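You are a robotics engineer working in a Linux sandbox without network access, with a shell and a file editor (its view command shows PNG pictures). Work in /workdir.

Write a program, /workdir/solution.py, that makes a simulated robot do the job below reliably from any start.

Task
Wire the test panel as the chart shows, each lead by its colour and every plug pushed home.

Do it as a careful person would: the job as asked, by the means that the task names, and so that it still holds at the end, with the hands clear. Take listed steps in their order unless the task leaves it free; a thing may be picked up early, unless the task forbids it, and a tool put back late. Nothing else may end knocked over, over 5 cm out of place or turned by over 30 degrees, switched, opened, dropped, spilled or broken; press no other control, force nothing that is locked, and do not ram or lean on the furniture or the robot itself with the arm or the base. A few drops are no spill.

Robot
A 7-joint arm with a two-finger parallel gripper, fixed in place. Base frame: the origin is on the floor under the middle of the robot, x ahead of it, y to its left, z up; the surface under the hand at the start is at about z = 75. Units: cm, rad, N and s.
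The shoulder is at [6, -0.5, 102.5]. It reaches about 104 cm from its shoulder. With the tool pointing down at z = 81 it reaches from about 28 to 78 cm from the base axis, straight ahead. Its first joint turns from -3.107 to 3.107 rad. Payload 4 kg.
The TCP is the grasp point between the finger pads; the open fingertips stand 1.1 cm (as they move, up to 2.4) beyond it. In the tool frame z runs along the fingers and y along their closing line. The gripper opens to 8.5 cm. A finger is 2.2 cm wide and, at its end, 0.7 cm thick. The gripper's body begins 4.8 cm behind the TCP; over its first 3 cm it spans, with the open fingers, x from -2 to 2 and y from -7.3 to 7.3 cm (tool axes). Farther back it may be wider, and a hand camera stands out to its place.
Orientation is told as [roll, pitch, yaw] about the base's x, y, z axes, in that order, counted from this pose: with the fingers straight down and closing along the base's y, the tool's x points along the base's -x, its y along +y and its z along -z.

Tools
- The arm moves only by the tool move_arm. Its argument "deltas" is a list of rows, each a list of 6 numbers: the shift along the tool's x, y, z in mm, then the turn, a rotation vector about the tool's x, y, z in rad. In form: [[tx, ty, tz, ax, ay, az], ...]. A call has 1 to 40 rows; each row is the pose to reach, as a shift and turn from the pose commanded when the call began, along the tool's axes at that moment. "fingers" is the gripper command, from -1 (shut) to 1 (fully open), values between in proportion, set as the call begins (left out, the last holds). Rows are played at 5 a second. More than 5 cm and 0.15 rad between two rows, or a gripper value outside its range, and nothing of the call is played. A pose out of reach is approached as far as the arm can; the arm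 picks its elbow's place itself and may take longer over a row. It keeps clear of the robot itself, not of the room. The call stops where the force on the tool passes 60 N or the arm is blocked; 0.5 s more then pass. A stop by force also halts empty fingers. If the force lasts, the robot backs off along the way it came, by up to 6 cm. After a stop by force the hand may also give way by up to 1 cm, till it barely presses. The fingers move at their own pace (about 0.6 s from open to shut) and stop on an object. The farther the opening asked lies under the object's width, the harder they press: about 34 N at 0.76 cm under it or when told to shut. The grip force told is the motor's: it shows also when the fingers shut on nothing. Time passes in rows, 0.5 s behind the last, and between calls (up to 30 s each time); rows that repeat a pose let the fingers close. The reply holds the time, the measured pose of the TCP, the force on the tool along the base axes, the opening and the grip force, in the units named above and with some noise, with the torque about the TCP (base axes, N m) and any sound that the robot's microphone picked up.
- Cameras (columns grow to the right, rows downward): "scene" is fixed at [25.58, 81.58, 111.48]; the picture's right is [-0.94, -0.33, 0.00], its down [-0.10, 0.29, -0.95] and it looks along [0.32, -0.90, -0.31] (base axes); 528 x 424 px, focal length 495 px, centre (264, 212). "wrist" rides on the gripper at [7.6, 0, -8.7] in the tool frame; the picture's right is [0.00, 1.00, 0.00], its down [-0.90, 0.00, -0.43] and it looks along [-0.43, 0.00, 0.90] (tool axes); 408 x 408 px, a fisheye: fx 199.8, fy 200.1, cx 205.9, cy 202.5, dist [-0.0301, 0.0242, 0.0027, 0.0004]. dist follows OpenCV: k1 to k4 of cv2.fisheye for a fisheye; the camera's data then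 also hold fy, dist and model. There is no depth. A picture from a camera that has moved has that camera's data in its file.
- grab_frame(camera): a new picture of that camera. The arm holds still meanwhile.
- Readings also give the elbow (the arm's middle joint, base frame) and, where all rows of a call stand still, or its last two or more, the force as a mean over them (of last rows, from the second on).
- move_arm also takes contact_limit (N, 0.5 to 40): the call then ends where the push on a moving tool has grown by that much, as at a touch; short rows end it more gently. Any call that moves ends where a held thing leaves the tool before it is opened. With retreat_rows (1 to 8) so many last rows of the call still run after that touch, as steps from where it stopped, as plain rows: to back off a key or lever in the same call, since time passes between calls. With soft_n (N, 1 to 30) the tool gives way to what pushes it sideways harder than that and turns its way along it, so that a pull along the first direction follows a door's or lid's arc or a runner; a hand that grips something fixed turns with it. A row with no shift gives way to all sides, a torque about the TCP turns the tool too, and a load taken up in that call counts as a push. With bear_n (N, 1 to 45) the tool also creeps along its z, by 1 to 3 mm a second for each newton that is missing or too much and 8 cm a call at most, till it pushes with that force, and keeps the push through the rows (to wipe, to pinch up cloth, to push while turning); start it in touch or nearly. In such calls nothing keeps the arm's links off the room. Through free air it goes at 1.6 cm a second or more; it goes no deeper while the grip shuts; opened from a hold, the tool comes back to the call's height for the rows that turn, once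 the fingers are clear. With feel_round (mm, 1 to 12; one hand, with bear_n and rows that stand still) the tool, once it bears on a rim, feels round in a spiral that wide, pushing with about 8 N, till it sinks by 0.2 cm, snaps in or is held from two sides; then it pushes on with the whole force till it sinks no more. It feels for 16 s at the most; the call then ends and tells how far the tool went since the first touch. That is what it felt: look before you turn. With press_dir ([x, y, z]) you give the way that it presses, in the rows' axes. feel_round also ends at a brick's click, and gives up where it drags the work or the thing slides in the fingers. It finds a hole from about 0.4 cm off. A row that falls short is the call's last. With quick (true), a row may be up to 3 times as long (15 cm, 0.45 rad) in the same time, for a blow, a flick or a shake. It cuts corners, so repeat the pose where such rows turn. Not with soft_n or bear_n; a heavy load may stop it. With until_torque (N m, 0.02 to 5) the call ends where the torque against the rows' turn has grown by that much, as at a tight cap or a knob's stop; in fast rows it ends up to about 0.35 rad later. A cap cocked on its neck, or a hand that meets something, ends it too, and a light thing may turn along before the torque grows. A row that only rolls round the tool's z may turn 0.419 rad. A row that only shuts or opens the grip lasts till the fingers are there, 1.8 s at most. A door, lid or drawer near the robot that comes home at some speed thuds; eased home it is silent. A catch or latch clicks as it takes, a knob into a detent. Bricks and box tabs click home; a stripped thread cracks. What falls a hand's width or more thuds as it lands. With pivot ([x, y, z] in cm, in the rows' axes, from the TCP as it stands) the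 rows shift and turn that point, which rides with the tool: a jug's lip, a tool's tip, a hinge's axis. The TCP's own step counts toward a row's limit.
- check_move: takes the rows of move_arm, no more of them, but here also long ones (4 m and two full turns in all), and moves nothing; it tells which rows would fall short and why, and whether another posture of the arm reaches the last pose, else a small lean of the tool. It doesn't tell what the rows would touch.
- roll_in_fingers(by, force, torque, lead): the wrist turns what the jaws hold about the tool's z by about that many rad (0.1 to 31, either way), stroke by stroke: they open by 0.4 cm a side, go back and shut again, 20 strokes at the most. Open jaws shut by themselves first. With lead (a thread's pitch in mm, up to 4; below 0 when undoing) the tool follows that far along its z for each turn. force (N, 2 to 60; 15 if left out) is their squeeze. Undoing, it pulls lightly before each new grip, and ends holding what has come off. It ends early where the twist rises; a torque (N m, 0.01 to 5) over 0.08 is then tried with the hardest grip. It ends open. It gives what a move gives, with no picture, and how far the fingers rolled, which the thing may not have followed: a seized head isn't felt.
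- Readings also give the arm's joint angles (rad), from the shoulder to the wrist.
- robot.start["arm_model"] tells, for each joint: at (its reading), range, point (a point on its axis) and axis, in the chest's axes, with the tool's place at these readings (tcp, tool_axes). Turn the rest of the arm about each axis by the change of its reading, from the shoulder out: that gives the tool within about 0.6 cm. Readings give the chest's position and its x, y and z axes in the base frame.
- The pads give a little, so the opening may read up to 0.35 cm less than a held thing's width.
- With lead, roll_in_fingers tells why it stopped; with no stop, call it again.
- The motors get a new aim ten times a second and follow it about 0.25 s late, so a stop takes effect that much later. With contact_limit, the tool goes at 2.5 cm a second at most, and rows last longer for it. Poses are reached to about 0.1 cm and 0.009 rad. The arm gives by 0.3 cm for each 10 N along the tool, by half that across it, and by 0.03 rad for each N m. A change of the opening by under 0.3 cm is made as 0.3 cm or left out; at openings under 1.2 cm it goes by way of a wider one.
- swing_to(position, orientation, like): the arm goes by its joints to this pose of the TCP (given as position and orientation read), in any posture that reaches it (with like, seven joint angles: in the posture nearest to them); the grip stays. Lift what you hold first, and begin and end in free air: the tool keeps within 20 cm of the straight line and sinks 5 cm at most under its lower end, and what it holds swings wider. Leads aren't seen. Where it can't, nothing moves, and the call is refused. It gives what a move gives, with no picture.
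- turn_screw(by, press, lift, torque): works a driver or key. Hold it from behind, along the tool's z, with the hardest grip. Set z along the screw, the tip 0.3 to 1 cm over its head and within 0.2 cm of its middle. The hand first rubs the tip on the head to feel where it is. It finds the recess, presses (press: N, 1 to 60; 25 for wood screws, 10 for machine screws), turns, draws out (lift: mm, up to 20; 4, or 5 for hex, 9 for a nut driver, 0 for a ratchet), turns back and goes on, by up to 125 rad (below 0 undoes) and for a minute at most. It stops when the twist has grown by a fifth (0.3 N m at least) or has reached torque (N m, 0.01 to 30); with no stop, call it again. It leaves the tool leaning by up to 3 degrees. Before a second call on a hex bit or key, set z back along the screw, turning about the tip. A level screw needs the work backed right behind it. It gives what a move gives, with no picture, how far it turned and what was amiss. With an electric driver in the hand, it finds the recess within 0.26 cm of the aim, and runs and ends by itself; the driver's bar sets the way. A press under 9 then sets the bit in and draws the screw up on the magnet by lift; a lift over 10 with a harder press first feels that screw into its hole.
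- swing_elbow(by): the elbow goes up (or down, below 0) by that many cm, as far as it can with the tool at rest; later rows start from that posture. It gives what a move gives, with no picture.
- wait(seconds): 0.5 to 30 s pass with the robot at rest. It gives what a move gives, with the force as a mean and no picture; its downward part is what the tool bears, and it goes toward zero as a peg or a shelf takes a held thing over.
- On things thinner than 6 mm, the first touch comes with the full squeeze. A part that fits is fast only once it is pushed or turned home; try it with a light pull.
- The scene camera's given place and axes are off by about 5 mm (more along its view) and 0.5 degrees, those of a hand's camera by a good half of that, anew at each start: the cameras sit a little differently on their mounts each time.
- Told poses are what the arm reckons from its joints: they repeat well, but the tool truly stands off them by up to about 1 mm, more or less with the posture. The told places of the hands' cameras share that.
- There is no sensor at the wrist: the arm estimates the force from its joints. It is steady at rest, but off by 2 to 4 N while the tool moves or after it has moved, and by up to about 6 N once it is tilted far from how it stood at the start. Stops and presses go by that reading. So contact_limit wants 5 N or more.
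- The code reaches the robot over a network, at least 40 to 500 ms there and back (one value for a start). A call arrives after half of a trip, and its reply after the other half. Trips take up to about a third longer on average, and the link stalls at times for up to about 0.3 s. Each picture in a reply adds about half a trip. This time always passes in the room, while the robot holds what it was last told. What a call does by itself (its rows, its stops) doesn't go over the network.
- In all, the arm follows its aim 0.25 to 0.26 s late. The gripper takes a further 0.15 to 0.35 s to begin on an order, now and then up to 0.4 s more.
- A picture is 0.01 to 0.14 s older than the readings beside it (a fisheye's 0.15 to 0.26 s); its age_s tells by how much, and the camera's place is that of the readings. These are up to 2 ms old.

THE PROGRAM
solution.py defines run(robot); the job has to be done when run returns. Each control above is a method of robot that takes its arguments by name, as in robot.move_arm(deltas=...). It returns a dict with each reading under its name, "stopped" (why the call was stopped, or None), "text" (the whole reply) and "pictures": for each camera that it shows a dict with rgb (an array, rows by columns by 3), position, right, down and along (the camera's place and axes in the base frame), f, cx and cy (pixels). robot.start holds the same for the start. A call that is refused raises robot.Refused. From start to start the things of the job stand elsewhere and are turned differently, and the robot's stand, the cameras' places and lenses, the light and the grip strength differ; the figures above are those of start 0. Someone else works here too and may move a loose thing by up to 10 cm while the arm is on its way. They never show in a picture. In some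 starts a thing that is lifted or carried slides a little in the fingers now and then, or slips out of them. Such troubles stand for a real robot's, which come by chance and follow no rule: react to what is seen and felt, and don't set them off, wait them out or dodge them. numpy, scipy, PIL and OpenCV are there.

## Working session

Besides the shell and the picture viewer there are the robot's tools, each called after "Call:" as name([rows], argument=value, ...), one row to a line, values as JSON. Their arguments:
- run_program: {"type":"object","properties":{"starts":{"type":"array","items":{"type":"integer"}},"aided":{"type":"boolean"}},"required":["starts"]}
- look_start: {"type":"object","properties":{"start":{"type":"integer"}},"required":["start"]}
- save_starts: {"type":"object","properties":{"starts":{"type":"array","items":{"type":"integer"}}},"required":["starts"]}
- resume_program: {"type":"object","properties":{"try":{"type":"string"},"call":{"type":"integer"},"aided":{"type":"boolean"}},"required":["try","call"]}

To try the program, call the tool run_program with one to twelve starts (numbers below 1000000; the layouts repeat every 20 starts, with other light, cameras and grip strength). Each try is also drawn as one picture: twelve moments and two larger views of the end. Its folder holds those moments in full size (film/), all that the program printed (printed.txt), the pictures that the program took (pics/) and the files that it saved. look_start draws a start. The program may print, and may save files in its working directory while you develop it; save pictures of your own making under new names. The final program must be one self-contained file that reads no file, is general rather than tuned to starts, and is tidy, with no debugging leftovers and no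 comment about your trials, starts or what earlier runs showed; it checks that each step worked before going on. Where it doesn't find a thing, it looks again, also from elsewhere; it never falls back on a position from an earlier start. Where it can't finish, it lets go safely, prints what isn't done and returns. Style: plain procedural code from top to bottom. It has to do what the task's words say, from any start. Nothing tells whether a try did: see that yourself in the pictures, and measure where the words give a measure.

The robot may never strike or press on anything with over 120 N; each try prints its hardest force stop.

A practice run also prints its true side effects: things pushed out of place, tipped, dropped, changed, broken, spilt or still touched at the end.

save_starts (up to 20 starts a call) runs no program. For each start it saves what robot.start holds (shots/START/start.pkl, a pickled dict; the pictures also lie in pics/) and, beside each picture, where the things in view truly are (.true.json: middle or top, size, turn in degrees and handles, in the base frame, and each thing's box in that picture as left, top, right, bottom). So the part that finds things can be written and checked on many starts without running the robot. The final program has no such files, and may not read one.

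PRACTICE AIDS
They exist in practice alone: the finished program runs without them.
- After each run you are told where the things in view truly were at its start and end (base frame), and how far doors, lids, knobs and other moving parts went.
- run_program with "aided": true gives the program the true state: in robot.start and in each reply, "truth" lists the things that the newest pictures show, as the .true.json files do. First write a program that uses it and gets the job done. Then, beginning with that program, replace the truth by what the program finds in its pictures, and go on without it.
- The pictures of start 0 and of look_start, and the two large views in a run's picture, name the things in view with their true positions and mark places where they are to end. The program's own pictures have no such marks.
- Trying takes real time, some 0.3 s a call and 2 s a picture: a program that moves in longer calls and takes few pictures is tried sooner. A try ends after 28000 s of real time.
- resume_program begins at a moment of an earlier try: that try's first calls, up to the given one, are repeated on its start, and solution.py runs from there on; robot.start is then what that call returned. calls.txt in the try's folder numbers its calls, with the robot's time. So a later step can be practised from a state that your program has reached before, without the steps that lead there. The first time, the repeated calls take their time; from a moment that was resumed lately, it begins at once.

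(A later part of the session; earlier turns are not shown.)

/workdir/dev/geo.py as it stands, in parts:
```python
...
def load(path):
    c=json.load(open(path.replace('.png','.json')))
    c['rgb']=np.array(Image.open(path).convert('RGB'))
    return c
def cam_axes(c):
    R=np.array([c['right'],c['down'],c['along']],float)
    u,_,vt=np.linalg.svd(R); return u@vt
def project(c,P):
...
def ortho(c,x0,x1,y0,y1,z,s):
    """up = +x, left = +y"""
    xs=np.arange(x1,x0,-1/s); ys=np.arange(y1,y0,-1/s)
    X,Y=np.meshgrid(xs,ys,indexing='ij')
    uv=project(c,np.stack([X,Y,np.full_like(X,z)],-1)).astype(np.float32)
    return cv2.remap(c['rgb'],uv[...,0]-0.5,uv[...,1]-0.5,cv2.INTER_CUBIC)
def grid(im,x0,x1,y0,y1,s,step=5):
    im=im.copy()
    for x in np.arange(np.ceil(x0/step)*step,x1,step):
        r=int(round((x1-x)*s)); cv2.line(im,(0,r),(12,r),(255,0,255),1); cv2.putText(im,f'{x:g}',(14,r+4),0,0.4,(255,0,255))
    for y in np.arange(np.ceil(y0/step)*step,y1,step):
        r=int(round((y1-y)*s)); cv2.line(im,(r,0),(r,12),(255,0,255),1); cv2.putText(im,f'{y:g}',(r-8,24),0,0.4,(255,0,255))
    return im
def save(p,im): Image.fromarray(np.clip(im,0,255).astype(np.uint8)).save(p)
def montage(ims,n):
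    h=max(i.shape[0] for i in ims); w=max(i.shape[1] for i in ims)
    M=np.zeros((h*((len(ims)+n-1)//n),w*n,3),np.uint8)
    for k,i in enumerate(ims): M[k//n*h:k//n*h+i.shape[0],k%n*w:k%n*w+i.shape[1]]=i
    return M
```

Call:
resume_program(try="runs/005_start0", call=22, aided=true)

```text
start 0: the program ran to its end; ended at 89 s after 35 calls; force stops 0; side effects: blue drive lead a is still touched; picture: runs/007_start0/film.png
truly, at the start (base frame, cm): blue lead middle [50.6, -17.6, 75.4]; blue plug middle [51.8, -2.8, 75.6], turned -4.0 degrees; blue plug middle [49.6, -32.4, 75.6], turned -4.0 degrees; yellow lead middle [45.6, 18.5, 75.5]; yellow plug middle [48.7, 32.9, 75.6], turned -8.0 degrees; yellow plug middle [40.8, 4.4, 75.6], turned -21.0 degrees; white lead middle [49.9, -3.6, 75.3]; white plug middle [53.3, 10.7, 75.4], turned -13.0 degrees; white plug middle [46.8, -17.9, 75.4], turned -13.0 degrees; red lead middle [43.5, 20.3, 75.3]; red plug middle [41.7, 34.9, 75.5], turned 6.0 degrees; red plug middle [46.0, 5.9, 75.5], turned 13.0 degrees
truly, at the end (base frame, cm): blue lead middle [65.5, 1.7, 83.1]; blue plug middle [64.4, 11.0, 82.5], turned 89.0 degrees; blue plug middle [57.6, -7.0, 76.6], turned -59.0 degrees; yellow lead middle [45.6, 18.5, 75.5]; yellow plug middle [48.7, 32.9, 75.6], turned -8.0 degrees; yellow plug middle [40.8, 4.4, 75.6], turned -21.0 degrees; white lead middle [49.9, -3.6, 75.3]; white plug middle [53.3, 10.7, 75.4], turned -13.0 degrees; white plug middle [46.8, -17.9, 75.4], turned -13.0 degrees; red lead middle [43.5, 20.3, 75.3]; red plug middle [41.7, 34.9, 75.5], turned 6.0 degrees; red plug middle [46.0, 5.9, 75.5], turned 13.0 degrees; wiring chart middle [89.0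, 3.1, 88.3], turned -89.0 degrees; hub cap middle [68.3, 51.3, 75.8], turned 90.0 degrees
[0, 0, 0] [0, 0, 0] from [0.04 0.02 0.31] dt 2.2 tip [ 0.07  0.01 -1.25] rot [ 0.002 -0.012  0.001] [-7.6, -2.9, 14.4] snap None
   pull [0.0, -1.6, -7.5] None None [ 0.06 -0.02  0.41] 1.52
[0.12, 0, 0] [0, 0, 0] from [ 0.07 -0.06  0.93] dt 2.6 tip [ 0.1   0.   -1.25] rot [ 0.001 -0.014 -0.01 ] [-8.7, -2.5, 14.3] snap None
   pull [-3.6, -2.8, -3.4] None None [0.07 0.01 0.88] 1.48
[-0.12, 0, 0] [0, 0, 0] from [-0.08  0.16  0.45] dt 2.4 tip [ 0.02  0.01 -1.25] rot [ 0.003 -0.014  0.003] [-4.9, -0.9, 13.2] snap None
   pull [-1.1, -1.8, 1.2] pop None [ 0.   -0.02  1.12] 1.48
[0, 0.15, 0] [0, 0, 0] from [-0.14  0.09  0.11] dt 2.2 tip [ 0.05  0.04 -1.29] rot [ 0.003 -0.011 -0.006] [-7.9, -2.7, 11.6] snap None
   pull [-3.0, -3.9, 1.2] pop None [0.12 0.06 1.27] 1.48
[0.25, 0, 0] [0, 0, 0] from [0.15 0.11 0.16] dt 2.1 tip [ 0.17  0.03 -1.29] rot [ 0.001 -0.011 -0.004] [-9.9, -1.6, 13.0] snap None
   pull [-3.4, -1.8, 2.4] pop None [ 0.12 -0.04  1.12] 1.48
[-0.25, 0, 0] [0, 0, 0] from [-0.15 -0.06  0.31] dt 2.1 tip [-0.07  0.06 -0.01] rot [-0.002 -0.005  0.001] [-3.1, -2.1, 0.9] None stopped in row 8: the force on
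   pull [-2.5, -1.1, 0.5] None None [-0.15 -0.02  0.41] 1.48
[0, -0.25, 0] [0, 0, 0] from [ 0.03 -0.24  0.32] dt 2.0 tip [ 0.07 -0.23 -0.04] rot [ 0.005 -0.014 -0.002] [-2.9, -1.7, 1.7] None stopped in row 7: the force on
   pull [-3.4, -1.4, 0.3] None None [-0.08 -0.04  0.46] 1.52
[0, 0, 0] [0, 0.1, 0] from [0.07 0.01 0.43] dt 2.3 tip [ 0.17 -0.01 -0.24] rot [0.003 0.093 0.   ] [-2.1, -0.3, 0.3] None stopped in row 9: the force on
   pull [-1.9, -1.0, 0.0] None None [-0.13  0.09  0.77] 1.52
[0, 0, 0] [0, -0.1, 0] from [ 0.02 -0.    0.36] dt 2.0 tip [ 0.04  0.04 -0.08] rot [ 0.001 -0.11  -0.001] [-2.9, -3.1, 2.2] None stopped in row 7: the force on
   pull [-3.3, -2.5, 0.5] None None [-0.04  0.04  0.54] 1.48
[0, 0, 0] [0, 0, 0.1] from [-0.01 -0.04  0.33] dt 2.1 tip [ 0.1  -0.07 -0.21] rot [ 0.002 -0.007  0.099] [-3.5, -2.0, 1.4] None stopped in row 8: the force on
   pull [-2.2, -1.9, 0.2] None None [-0.14  0.01  0.65] 1.48
[0, 0, 0] [0.1, 0, 0] from [ 0.01 -0.05  0.33] dt 2.2 tip [ 0.11 -0.04 -0.21] rot [ 0.103 -0.009 -0.004] [-3.1, -2.5, 2.7] None stopped in row 8: the force on
   pull [-1.9, -1.3, -0.1] None None [-0.07  0.03  0.66] 1.48
[([64.4, 11.0, 82.5], 27, 89.0)] [64.57907006 11.08299871 81.07876549]
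```

```bash
cd /workdir; cat runs/007*/printed.txt | head -c 1000
```

```text
[0, 0, 0] [0, 0, 0] from [0.04 0.02 0.31] dt 2.2 tip [ 0.07  0.01 -1.25] rot [ 0.002 -0.012  0.001] [-7.6, -2.9, 14.4] snap None
   pull [0.0, -1.6, -7.5] None None [ 0.06 -0.02  0.41] 1.52
[0.12, 0, 0] [0, 0, 0] from [ 0.07 -0.06  0.93] dt 2.6 tip [ 0.1   0.   -1.25] rot [ 0.001 -0.014 -0.01 ] [-8.7, -2.5, 14.3] snap None
   pull [-3.6, -2.8, -3.4] None None [0.07 0.01 0.88] 1.48
[-0.12, 0, 0] [0, 0, 0] from [-0.08  0.16  0.45] dt 2.4 tip [ 0.02  0.01 -1.25] rot [ 0.003 -0.014  0.003] [-4.9, -0.9, 13.2] snap None
   pull [-1.1, -1.8, 1.2] pop None [ 0.   -0.02  1.12] 1.48
[0, 0.15, 0] [0, 0, 0] from [-0.14  0.09  0.11] dt 2.2 tip [ 0.05  0.04 -1.29] rot [ 0.003 -0.011 -0.006] [-7.9, -2.7, 11.6] snap None
   pull [-3.0, -3.9, 1.2] pop None [0.12 0.06 1.27] 1.48
[0.25, 0, 0] [0, 0, 0] from [0.15 0.11 0.16] dt 2.1 tip [ 0.17  0.03 -1.29] rot [ 0.001 -0.011 -0.004] [-9.9, -1.6, 13.0] snap None
   pull [-3.4, -1.8, 2.4] pop None [ 0.12 -0.04  1.12] 1.48
[-0.25, 0, 0] [0, 0, 0] from [-0.15 
```

```bash
cd /workdir; cat > dev/pan.py <<'EOF'
import sys,glob,pickle; sys.path.insert(0,'dev')
from geo import *
from scipy.spatial.transform import Rotation as Rot
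X,d=pickle.load(open('dev/ba0.pkl','rb'))
def fix(c,d=d):
    c=dict(c); A=cam_axes(c); c['position']=np.array(c['position'])+d[:3]@A
    A=Rot.from_rotvec(d[3:6]).as_matrix().T@A; c['right'],c['down'],c['along']=A; return c
O=X[:4].mean(0)
fs=[fix(load(f)) for f in sorted(glob.glob('runs/003_start0/pics/*wrist.png'))[1:9]]
sh=[fix(c) for c in pickle.load(open('runs/004_start0/shots.pkl','rb')) if c['cam']=='wrist'][:11]
def view(c,z,u0,u1,v0,v1,s=24):
    im=ortho(c,O[0]+u0,O[0]+u1,O[1]+v0,O[1]+v1,z,s); im=(255*(im/255)**.7).astype(np.uint8)
    return grid(im,u0,u1,v0,v1,s,2)
if __name__=='__main__':
    a=np.hstack([view(fs[1],78.7,-9,14,9,27),view(fs[2],79.45,-9,14,-9,9),view(fs[4],78.7,-9,14,-27,-9)])
    b=np.hstack([view(fs[1],83.,-9,14,9,27),view(fs[5],79.6,-9,14,-27,-9),view(fs[4],83,-9,14,-27,-9)])
    save('pics/a.png',np.vstack([a,b]))
    # height by agreement between views
    def height(u,v,h,zs):
        out=[]
        for z in zs:
            ims=[]
            for c in fs+sh:
                uv=project(c,O+[u,v,z-O[2]])
                if np.hypot(uv[0]-206,uv[1]-202)>170 or uv[1]>228: continue
                g=ortho(c,O[0]+u-h,O[0]+u+h,O[1]+v-h,O[1]+v+h,z,10).mean(2)[:int(20*h),:int(20*h)]; ims.append((g-g.mean())/g.std())
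            out.append(np.mean(ims,0).std())
        return zs[int(np.argmax(out))].round(2),max(out).round(2)
    for n,u,v,h in [('motorL',-2.5,19,1.3),('motorR',-2.5,-19,1.3),('fins',0,0,1.2),('screw',-5.5,22.5,1),('screw',-5.5,-22.5,1),('tab',2,14,1)]:
        print(n,height(u,v,h,np.arange(75,86,.1)))
EOF
python3 dev/pan.py
```

```text
motorL (np.float64(82.6), np.float64(0.96))
motorR (np.float64(82.8), np.float64(0.93))
fins (np.float64(80.0), np.float64(0.69))
screw (np.float64(85.9), np.float64(0.72))
screw (np.float64(80.9), np.float64(0.82))
tab (np.float64(82.4), np.float64(0.57))
```

View /workdir/pics/a.png

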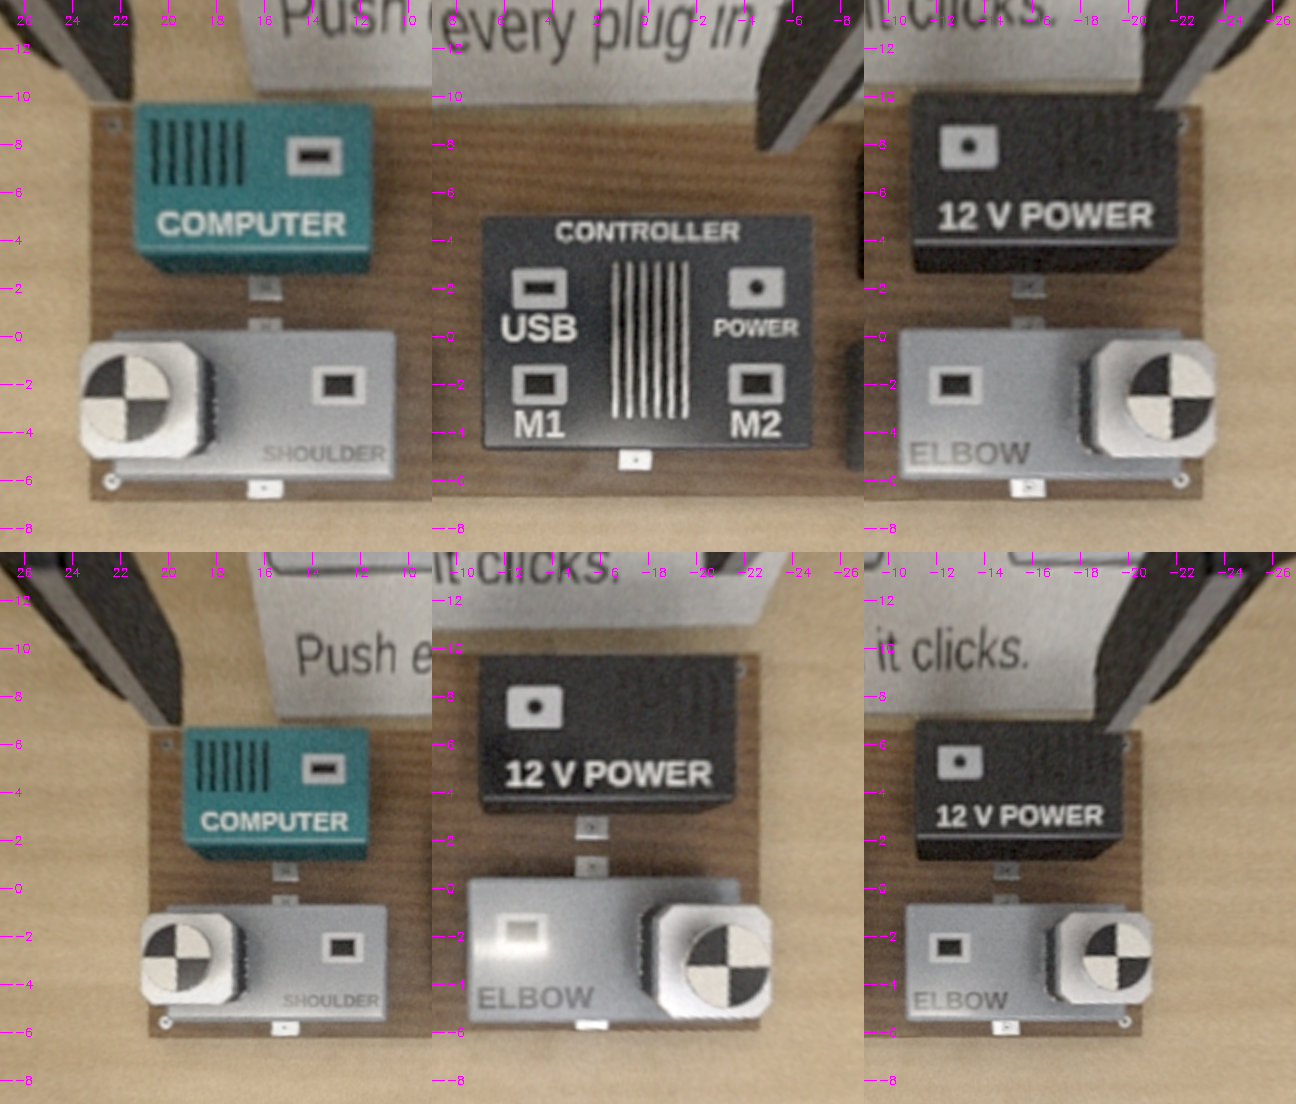

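```bash
cd /workdir; mkdir -p parts; cat > parts/p1_geom.py <<'EOF'
"""Wires the drive test panel with its four leads.

Lengths are in cm. A pose is a point and a 3 x 3 matrix whose columns are its axes.
Panel axes: u from its front edge to its back, v to the left along it, w up. Their origin
lies on the controller's top, amid its four sockets.
Plug axes: x the way it points, y across its broad side, z across its flat side. Their
origin is the middle of the grip's front face, which ends up on the socket.
"""
import cv2
import numpy as np
from scipy import ndimage
from scipy.optimize import least_squares
from scipy.spatial.transform import Rotation

UP = np.array([0.0, 0.0, 1.0])
TOOL_DOWN = np.diag([-1.0, 1.0, -1.0])
NOMINAL_TABLE = 75.0

# The panel. Blocks are (u from, u to, v from, v to, w of the top).
PANEL_HEIGHT = 4.45
BLOCKS = {
    "board": (-7.4, 11.6, -25.0, 25.0, -3.65),
    "controller": (-4.7, 5.05, -6.85, 6.85, 0.0),
    "fins": (-3.3, 3.1, -1.6, 1.6, 0.7),
    "shoulder": (-5.95, 0.2, 10.5, 22.3, -0.8),
    "elbow": (-5.95, 0.2, -22.3, -10.5, -0.8),
    "shoulder motor": (-4.9, -0.5, 17.2, 21.6, 3.3),
    "elbow motor": (-4.9, -0.5, -21.6, -17.2, 3.3),
    "computer": (3.6, 9.65, 11.4, 21.4, -0.6),
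    "supply": (3.75, 9.65, -21.7, -11.0, 0.15),
}
SOCKETS = {
    "M1": (-2.0, 4.5, 0.0), "M2": (-2.0, -4.5, 0.0),
    "USB": (2.0, 4.5, 0.0), "POWER": (2.0, -4.5, 0.0),
    "SHOULDER": (-2.0, 12.85, -0.8), "ELBOW": (-2.0, -12.85, -0.8),
    "COMPUTER": (7.45, 13.9, -0.6), "12 V POWER": (7.45, -13.3, 0.15),
}
HOLES = {"M1": (0.95, 1.35), "M2": (0.95, 1.35), "SHOULDER": (0.95, 1.35), "ELBOW": (0.95, 1.35),
         "USB": (0.6, 1.35), "COMPUTER": (0.6, 1.35), "POWER": (0.7,), "12 V POWER": (0.7,)}


# ---------------------------------------------------------------- geometry and cameras

def turn(vector):
    return cv2.Rodrigues(np.asarray(vector, float))[0]


def turn_between(a, b):
    """Rotation vector, in base axes, that takes the axes a to the axes b."""
    return Rotation.from_matrix(b @ a.T).as_rotvec()


def unit(v):
    return v / np.linalg.norm(v)


def wrap(angle):
    return (angle + np.pi) % (2 * np.pi) - np.pi


def make_view(picture, mount=np.zeros(6)):
    """A picture with its camera, the camera's pose corrected by `mount` (shift, turn)."""
    left, _, right = np.linalg.svd(np.array([picture["right"], picture["down"], picture["along"]], float).T)
    axes = left @ right
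    return {"rgb": np.asarray(picture["rgb"], np.float32), "raw": picture,
            "at": np.array(picture["position"], float) + axes @ mount[:3], "axes": axes @ turn(mount[3:]),
            "f": np.array([picture["f"], picture.get("fy", picture["f"])]),
            "centre": np.array([picture["cx"], picture["cy"]]) - 0.5, "dist": picture.get("dist"),
            "fisheye": picture.get("model") == "fisheye"}


def project(view, points):
    """Pixel places of points; what lies behind a plain lens lands far outside the picture."""
    q = (np.asarray(points, float) - view["at"]) @ view["axes"]
    if not view["fisheye"]:
        return view["centre"] + view["f"] * q[..., :2] / np.maximum(q[..., 2:], 1e-3)
    radius = np.hypot(q[..., 0], q[..., 1]) + 1e-9
    angle = np.arctan2(radius, q[..., 2])
    k, a2 = view["dist"], np.minimum(angle, 1.5) ** 2
    bent = angle * (1 + a2 * (k[0] + a2 * (k[1] + a2 * (k[2] + a2 * k[3]))))
    return view["centre"] + view["f"] * q[..., :2] * (bent / radius)[..., None]


def sample(image, pixels):
    pixels = np.clip(pixels, -1e4, 1e4).astype(np.float32)
    return cv2.remap(image, pixels[..., 0], pixels[..., 1], cv2.INTER_LINEAR)


def plane_grid(origin, axes, u_range, v_range, per_cm):
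    """Points of a plane; rows run along the first axis, columns along the second."""
    u = np.arange(round(u_range[0] * per_cm), round(u_range[1] * per_cm) + 1) / per_cm
    v = np.arange(round(v_range[0] * per_cm), round(v_range[1] * per_cm) + 1) / per_cm
    return origin + u[:, None, None] * axes[:, 0] + v[None, :, None] * axes[:, 1]


def on_panel(panel, point):
    return panel["at"] + np.asarray(point, float) @ panel["axes"].T


def in_panel(panel, point):
    return (np.asarray(point, float) - panel["at"]) @ panel["axes"]


def ramp(x, low, high):
    return np.clip((x - low) / (high - low), 0, 1)
EOF
cat > parts/p2_panel.py <<'EOF'


# ---------------------------------------------------------------- finding the panel

def rough_panel(view):
    """The panel's pose to a few cm, from the colours of its boxes; also how well they fit."""
    grid = plane_grid(np.array([0, 0, NOMINAL_TABLE + PANEL_HEIGHT - 0.3]), np.eye(3), (-100, 100), (-100, 100), 1)
    rgb = cv2.GaussianBlur(view["rgb"], (0, 0), 1.0)
    r, g, b = np.moveaxis(rgb, 2, 0) + 4
    level = np.percentile(g, 70)
    plain = ramp(b / r, 0.72, 0.88) * ramp(g / r, 1.45, 1.25)
    kinds = np.dstack([ramp(g / r, 1.2, 1.7) * ramp(b / g, 1.35, 1.15),
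                       ramp(g / level, 0.65, 0.35) * ramp(b / r, 0.55, 0.75) * (rgb.sum(2) > 6),
                       plain * ramp(g / level, 0.3, 0.5),
                       ramp(b / r, 0.85, 0.72) * ramp(g / level, 0.3, 0.5)]).astype(np.float32)
    kinds = cv2.blur(sample(kinds, project(view, grid)), (3, 3))
    patches = [(0, (5, 8), (13, 20)), (1, (5, 8), (-20, -13)), (1, (-3, 4), (-5, 5)),
               (2, (-4.5, -1), (11.5, 16)), (2, (-4.5, -1), (-16, -11.5)), (3, (-20, -14), (-20, 20))]
    best = (0.0, None)
    for yaw in np.radians(np.arange(0, 360, 3)):
        axes, score = turn(yaw * UP), 1.0
        for kind, u_range, v_range in patches:
            steps = [np.round(axes @ [u, v, 0]).astype(int) for u in np.linspace(*u_range, 3)
                     for v in np.linspace(*v_range, 4)]
            score = score * np.mean([kinds[32 + i:169 + i, 32 + j:169 + j, kind] if max(abs(i), abs(j)) <= 32 else 0
                                     for i, j, _ in steps], 0)
        if score.max() > best[0]:
            i, j = np.unravel_index(score.argmax(), score.shape)
            best = (score.max(), {"at": grid[32 + i, 32 + j] + 0.3 * UP, "axes": axes})
    return best[1], best[0] ** (1 / len(patches))
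EOF
sed -i 's/kinds\[32 + i:169 + i, 32 + j:169 + j, kind\] if max(abs(i), abs(j)) <= 32 else 0/kinds[30 + i:-30 + i, 30 + j:-30 + j, kind]/; s/(-100, 100), (-100, 100), 1)/(-120, 120), (-120, 120), 1)/; s/grid\[32 + i, 32 + j\]/grid[30 + i, 30 + j]/' parts/p2_panel.py
cat > dev/lib.py <<'EOF'
import glob,pickle,json,sys,time
from geo import save,montage
for f in sorted(glob.glob('/workdir/parts/p*.py')): exec(compile(open(f).read(),f,'exec'))
def start(i): return pickle.load(open(f'/workdir/shots/{i}/start.pkl','rb'))
def rundir(n): return glob.glob(f'/workdir/runs/{n:03d}_*')[0]
EOF
cat > dev/t1.py <<'EOF'
from lib import *
ims=[]
for i in range(20):
    s=start(i); out=[]
    for cam in ['scene','wrist']:
        v=make_view(s['pictures'][cam]); t=time.time(); p,sc=rough_panel(v)
        out.append((p['at'][:2],round(np.degrees(np.arctan2(p['axes'][1,0],p['axes'][0,0]))),round(float(sc),2)) if p else None)
        if cam=='scene': ims.append(sample(v['rgb'],project(v,plane_grid(p['at'],p['axes'],(-12,16),(-30,30),5)))[::-1,::-1])
    print(i,out,round(time.time()-t,1))
save('pics/a.png',montage(ims,4))
EOF
python3 dev/t1.py
```

```text
0 [(array([65., 10.]), 3, 0.78), (array([65.,  6.]), 0, 0.85)] 1.1
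1 [(array([69., 13.]), -3, 0.83), (array([69., 16.]), 0, 0.72)] 1.9
2 [(array([65., 15.]), 3, 0.78), (array([64., 13.]), 0, 0.73)] 0.8
3 [(array([ 23., -61.]), -90, 0.81), (array([ 42., -75.]), -33, 0.36)] 1.1
4 [(array([61., 11.]), 0, 0.79), (array([64.,  4.]), 0, 0.74)] 0.6
5 [(array([ 29., -60.]), -90, 0.84), (array([ 26., -60.]), -87, 0.53)] 0.6
6 [(array([ 29., -61.]), -87, 0.82), (array([ 27., -59.]), -90, 0.8)] 0.7
7 [(array([64., 13.]), 0, 0.81), (array([64., 11.]), 0, 0.69)] 1.6
8 [(array([68., 20.]), 0, 0.81), (array([70., 17.]), 0, 0.83)] 0.5
9 [(array([64., 13.]), -3, 0.78), (array([65., 16.]), 0, 0.74)] 0.6
10 [(array([60., 21.]), 0, 0.82), (array([58., 72.]), 60, 0.56)] 0.8
11 [(array([ 21., -59.]), -90, 0.79), (array([ 21., -61.]), -90, 0.77)] 0.5
12 [(array([65., 19.]), 0, 0.85), (array([66., 17.]), 0, 0.72)] 1.0
13 [(array([66., 16.]), 0, 0.78), (array([64., 20.]), -9, 0.73)] 0.6
14 [(array([64., 29.]), 0, 0.84), (array([64., 26.]), 0, 0.73)] 0.3
15 [(array([70.,  7.]), -6, 0.77), (array([69.,  7.]), -6, 0.64)] 0.3
16 [(array([65., 24.]), 0, 0.85), (array([65., 21.]), 0, 0.75)] 0.4
17 [(array([65., 21.]), 3, 0.85), (array([65., 16.]), 0, 0.69)] 0.3
18 [(array([ 27., -59.]), -90, 0.84), (array([ 19., -60.]), -90, 0.69)] 0.5
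19 [(array([ 18., -61.]), -90, 0.81), (array([ 86., -56.]), -9, 0.51)] 0.5
```

View /workdir/pics/a.png

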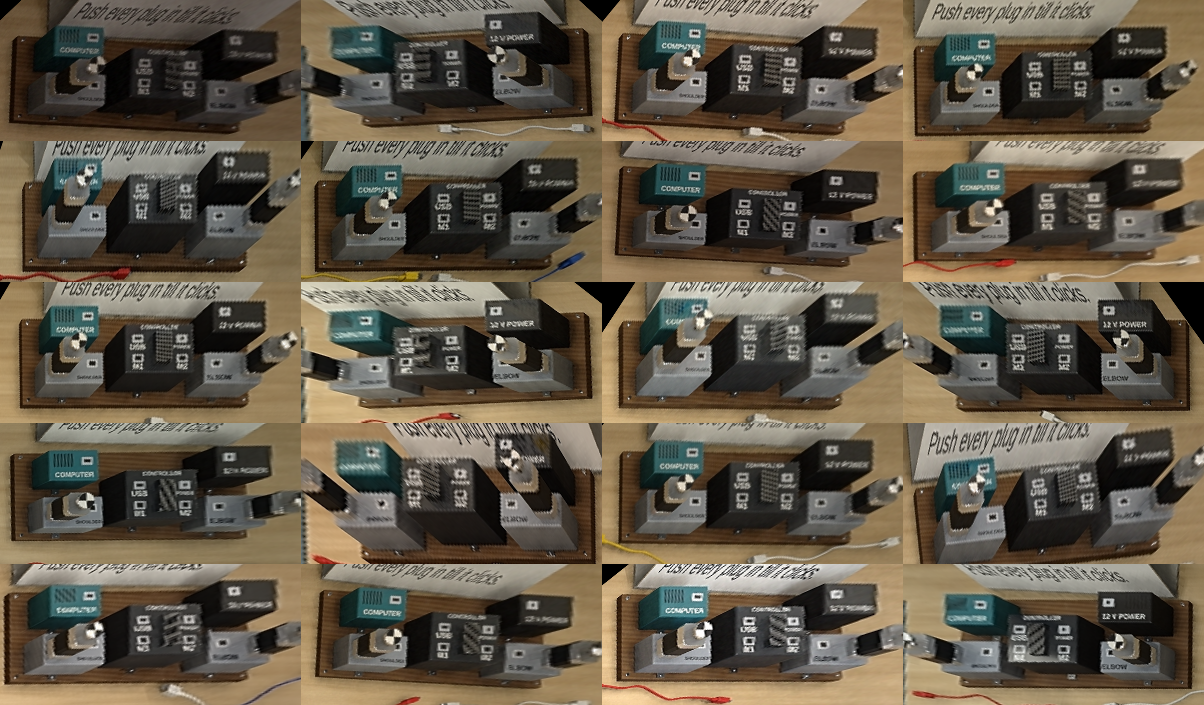

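```bash
cd /workdir; cat >> parts/p2_panel.py <<'EOF'


def socket_pattern(name, per_cm, blur):
    """How a socket looks from above: a pale plate with a dark hole, on its box."""
    fine = 5
    half_u, half_v = round(1.1 * per_cm) + 0.5, round(1.5 * per_cm) + 0.5
    u = (np.arange(round(2 * half_u * fine))[:, None] + 0.5) / fine / per_cm - half_u / per_cm
    v = (np.arange(round(2 * half_v * fine))[None, :] + 0.5) / fine / per_cm - half_v / per_cm
    hole = HOLES[name]
    inside = np.hypot(u, v) < hole[0] / 2 if len(hole) == 1 else (abs(u) < hole[0] / 2) & (abs(v) < hole[1] / 2)
    box = 0.7 if name in ("SHOULDER", "ELBOW") else 0.2
    image = np.where(inside, 0.0, np.where((abs(u) < 0.85) & (abs(v) < 1.2), 1.0, box)).astype(np.float32)
    image = cv2.resize(image, None, fx=1 / fine, fy=1 / fine, interpolation=cv2.INTER_AREA)
    return cv2.GaussianBlur(image, (0, 0), blur * per_cm, borderType=cv2.BORDER_REPLICATE)


def socket_match(view, panel, name, reach, per_cm):
    """Likeness to the socket's pattern of each place within `reach` of where it should be."""
    place = on_panel(panel, SOCKETS[name])
    pattern = socket_pattern(name, per_cm, np.linalg.norm(place - view["at"]) / view["f"][0])
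    half_u, half_v = (np.array(pattern.shape) // 2 + round(reach * per_cm)) / per_cm
    grid = plane_grid(place, panel["axes"], (-half_u, half_u), (-half_v, half_v), per_cm)
    return cv2.matchTemplate(sample(view["rgb"].mean(2), project(view, grid)), pattern, cv2.TM_CCOEFF_NORMED)


def lock_on_panel(view, panel):
    """Shifts and turns a rough pose until all sockets fit the picture; also how well they do."""
    best = (-1.0, None)
    for yaw in np.radians(np.arange(-14, 14.1, 1.0)):
        trial = {"at": panel["at"], "axes": turn(yaw * UP) @ panel["axes"]}
        score = np.mean([cv2.dilate(socket_match(view, trial, name, 8, 6), np.ones((3, 3))) for name in SOCKETS], 0)
        if score.max() > best[0]:
            shift = np.array(np.unravel_index(score.argmax(), score.shape)) / 6 - 8
            best = (score.max(), {"at": on_panel(trial, [*shift, 0]), "axes": trial["axes"]})
    return best[1], best[0]


def sight_sockets(view, panel, reach):
    """Pixel places of the sockets that the picture shows plainly."""
    seen = {}
    for name, spot in SOCKETS.items():
        place = on_panel(panel, spot)
        ray = unit(place - view["at"])
        if ray @ view["axes"][:, 2] < np.cos(0.9) or ray[2] > -0.45:
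            continue
        score = socket_match(view, panel, name, reach, 20)
        i, j = np.unravel_index(score.argmax(), score.shape)
        if score[i, j] < 0.75 or min(i, j) == 0 or max(i, j) == len(score) - 1:
            continue
        shift = [k + 0.5 * (a - c) / (a - 2 * b + c - 1e-9) - len(score) // 2
                 for k, (a, b, c) in ((i, score[i - 1:i + 2, j]), (j, score[i, j - 1:j + 2]))]
        seen[name] = project(view, place + panel["axes"][:, :2] @ shift / 20)
    return seen


def adjust(pictures, panel):
    """Fits the panel's pose and the hand camera's mount to the sockets in several pictures.

    Returns both, the number of sightings used and their median error in pixels.
    """
    def pose_of(x):
        return {"at": panel["at"] + x[:3], "axes": turn(x[3] * UP) @ panel["axes"]}

    def errors(x):
        views = [make_view(picture, x[4:]) for picture in pictures]
        misses = [project(view, on_panel(pose_of(x), [SOCKETS[name] for name in seen])) - list(seen.values())
                  for view, seen in zip(views, sightings) if seen]
        return np.concatenate([*(m.ravel() for m in misses), 0.3 * x[4:7], 20 * x[7:], 0.1 * x[:4]])

    x = np.zeros(10)
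    for reach in (1.3, 0.6, 0.4):
        sightings = [sight_sockets(make_view(picture, x[4:]), pose_of(x), reach) for picture in pictures]
        fit = least_squares(errors, x, loss="soft_l1", f_scale=0.4, x_scale=[1, 1, 1, 0.05] + [1] * 3 + [0.05] * 3)
        x = fit.x
    count = sum(map(len, sightings))
    return pose_of(x), x[4:], count, np.median(abs(fit.fun[:max(2 * count, 1)]))
EOF
cat > parts/p5_motion.py <<'EOF'


# ---------------------------------------------------------------- moving the arm

def read_pose(reply):
    return np.array(reply["position"], float), Rotation.from_euler("xyz", reply["orientation"]).as_matrix() @ TOOL_DOWN


def tool_axes(heading, lean=0.0):
    """Fingers down with the camera on the side `heading`, then leaned so that they point that way."""
    return turn((heading + np.pi) * UP) @ turn([0, lean, 0]) @ TOOL_DOWN


def heading_of(axes):
    return np.arctan2(axes[1, 1], axes[0, 1]) + np.pi / 2


def winding(job, point, axes, near):
    """How far the hand is turned from the middle of the wrist's range, counted nearest to `near`."""
    wrist = point - 31 * axes[:, 2] - job["arm"]["points"][0]
    return near + wrap(heading_of(axes) - np.arctan2(wrist[1], wrist[0]) - near)


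def note(job, reply, aim=None):
    """Keeps a reply, and with it the pose that the next rows will count from."""
    job["reply"] = reply
    measured = read_pose(reply)
    held = aim is not None and not reply["stopped"] and np.linalg.norm(turn_between(aim[1], measured[1])) < 0.08
    job["aim"] = aim if held and np.linalg.norm(aim[0] - measured[0]) < 2.0 else measured
    angles = reply["joint angles"]
    job["winding"] = winding(job, *measured, angles[6] + 0.7 * angles[4])
    job["heard"] += [word for word in ("snap", "click", "pop", "thud") if word in str(reply.get("heard"))]
    return reply


def path_to(job, start, wound, point, axes, side=None, step=4.5, swivel=0.14):
    """Poses from `start` to a pose, turning the way that the wrist allows; also the winding reached.

    Near the end of the wrist's range `side` (1 or -1) tells which end to use.
    """
    goal = winding(job, point, axes, 0.0)
    if abs(goal) > 2.3:
        goal = winding(job, point, axes, np.pi * (side or np.sign(wound)))
    yaw = goal - wound + wrap(heading_of(axes) - heading_of(start[1]) - goal + wound)
    rest = turn_between(start[1], turn(-yaw * UP) @ axes)
    rate = max(np.linalg.norm(yaw * UP + turn(s * yaw * UP) @ rest) for s in (0, 0.5, 1))
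    count = int(max(1, np.ceil(np.linalg.norm(point - start[0]) / step), np.ceil(rate / swivel)))
    shares = np.arange(1, count + 1) / count
    return [(start[0] + s * (point - start[0]), turn(s * yaw * UP) @ turn(s * rest) @ start[1]) for s in shares], goal


def rows_for(start, poses):
    return [[float(x) for x in (*(10 * (p - start[0]) @ start[1]), *(turn_between(start[1], axes) @ start[1]))]
            for p, axes in poses]


def play(job, poses, **options):
    """Runs the tool through the poses; each call turns it by well under half a turn."""
    while poses:
        count = 1
        while count < min(40, len(poses)) and np.linalg.norm(turn_between(job["aim"][1], poses[count][1])) < 2.8:
            count += 1
        reply = note(job, job["robot"].move_arm(deltas=rows_for(job["aim"], poses[:count]), **options), poses[count - 1])
        if reply["stopped"]:
            break
        poses = poses[count:]
    return job["reply"]


def travel(job, stops, side=None, rest=0, step=4.5, **options):
    """Moves through the poses `stops` and stays `rest` rows at the last. Tells whether it got there."""
    poses, wound = [], job["winding"]
    for point, axes in stops:
        leg, wound = path_to(job, poses[-1] if poses else job["aim"], wound, point, axes, side, step)
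        poses += leg
    point, axes = read_pose(play(job, poses + poses[-1:] * rest, **options))
    return np.linalg.norm(point - stops[-1][0]) < 0.6 and np.linalg.norm(turn_between(axes, stops[-1][1])) < 0.05


def look(job):
    return make_view(job["robot"].grab_frame(camera="wrist")["pictures"]["wrist"], job["mount"])


def opening(width):
    """The gripper command for an opening in cm."""
    return float(np.clip(width / 4.25 - 1, -1, 1))


def read_arm(start):
    model, chest = start["arm_model"], np.array(start["chest axes"], float).T
    return {"angles": np.array(model["at"]), "range": np.array(model["range"]),
            "points": np.array(model["point"]) @ chest.T + start["chest position"],
            "axes": np.array([unit(chest @ axis) for axis in model["axis"]]),
            "tcp": chest @ model["tcp"] + start["chest position"], "tool": chest @ np.array(model["tool_axes"]).T}
EOF
cat > dev/dbg.py <<'EOF'


# ---- development only
import pickle as _pickle
_LOG = {"shots": [], "events": []}
_look, _note = look, note


def look(job):
    reply = job["robot"].grab_frame(camera="wrist")
    c = dict(reply["pictures"]["wrist"]); c["truth"] = reply.get("truth"); c["pose"] = read_pose(job["reply"])
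    c["width"] = job["reply"]["width"]; c["mount"] = job["mount"]; c["panel"] = job.get("panel"); c["time"] = job["reply"]["time"]
    _LOG["shots"].append(c)
    print("   [shot %d]" % (len(_LOG["shots"]) - 1))
    view = make_view(c, job["mount"]); view["n"] = len(_LOG["shots"]) - 1
    return view


def note(job, reply, aim=None):
    _note(job, reply, aim)
    job["calls"] = job.get("calls", 0) + 1
    print("   t%.1f" % reply["time"], reply["position"], np.round(reply["orientation"], 2), "F", reply["contact_force"], "w", reply["width"],
          "q", np.round(reply["joint angles"], 2), "el", reply["elbow"][2], reply.get("heard") or "", str(reply["stopped"] or "")[:70])
    return reply


def dump():
    _pickle.dump(_LOG["shots"], open("shots.pkl", "wb"))
EOF
cat > dev/main1.py <<'EOF'

def run(robot):
    job = {"robot": robot, "arm": read_arm(robot.start), "mount": np.zeros(6), "heard": []}
    note(job, robot.start)
    try:
        panel, sc = rough_panel(make_view(robot.start["pictures"]["scene"]))
        h = np.arctan2(panel["axes"][1, 0], panel["axes"][0, 0]); s = np.sign(job["winding"])
        travel(job, [(on_panel(panel, [-6, 0, 21]), tool_axes(h + np.pi, -0.3))], rest=2)
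        views = [look(job)]
        panel, sc = lock_on_panel(views[0], panel); print("lock", panel["at"], sc)
        h = np.arctan2(panel["axes"][1, 0], panel["axes"][0, 0])
        for p, dh, lean in [([0, 0, 9], np.pi, -0.6), ([0, -8 * s, 11], s * np.pi / 2, 0), ([-8, 0, 10], 0, 0), ([-3, 0, 7], 0, 0.55), ([0, 8 * s, 11], -s * np.pi / 2, 0)]:
            travel(job, [(on_panel(panel, p), tool_axes(h + dh, lean))], rest=2)
            views.append(look(job))
        panel, job["mount"], n, e = adjust([v["raw"] for v in views], panel); job["panel"] = panel
        print("panel", panel["at"], np.arctan2(panel["axes"][1, 0], panel["axes"][0, 0]), "mount", job["mount"].round(4), n, e)
        for v in (18, -18):
            travel(job, [(on_panel(panel, [-26, v, 16]), tool_axes(h, 0))], rest=2)
            look(job)
        truth = _LOG["shots"][-1]["truth"]
        for colour in ("white", "yellow"):
            plugs = [t for t in truth + _LOG["shots"][-2]["truth"] if t["name"] == colour + " plug"]
            c = np.array(plugs[0]["centre"]); other = max((np.array(t["centre"]) for t in plugs), key=lambda o: np.linalg.norm(o - c))
            hd = np.radians(plugs[0]["yaw"] + 90); d = np.array([np.cos(hd), np.sin(hd), 0])
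            if d @ (c - other) < 0: d, hd = -d, hd + np.pi
            w = np.cross(UP, d)
            for off in (-9 * w, 9 * w):
                p = c + off - 8 * d + 5 * UP
                if in_panel(panel, p)[0] > -15: p[2] = 87
                travel(job, [(job["aim"][0] * [1, 1, 0] + 87 * UP, job["aim"][1]), (p * [1, 1, 0] + 87 * UP, tool_axes(hd, 0.1)), (p, tool_axes(hd, 0.1))], rest=2, fingers=1.0)
                look(job)
        p, R = job["aim"]
        travel(job, [(on_panel(panel, [-20, 0, 16]), R)])
        p, R = job["aim"]; q = np.array(job["reply"]["joint angles"])
        goal = (on_panel(panel, [5, 14, 2.5]), tool_axes(h + np.pi, -0.7))
        for side in (1, -1):
            leg, _ = path_to(job, job["aim"], job["winding"], *goal, side, 20, 0.5)
            r = robot.check_move(deltas=rows_for(job["aim"], leg)); print(side, {k: v for k, v in r.items()})
        e = [float(x) for x in Rotation.from_matrix(R @ TOOL_DOWN).as_euler("xyz")]
        note(job, robot.swing_to(position=[float(x) for x in p], orientation=e, like=[float(x) for x in q + [0.3, 0, 0.5, 0, -0.3, 0, 0]]))
        note(job, robot.swing_elbow(by=5))
    finally:
        dump()
EOF
cat parts/p*.py dev/dbg.py dev/main1.py > solution.py
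```

```text
(no output)
```

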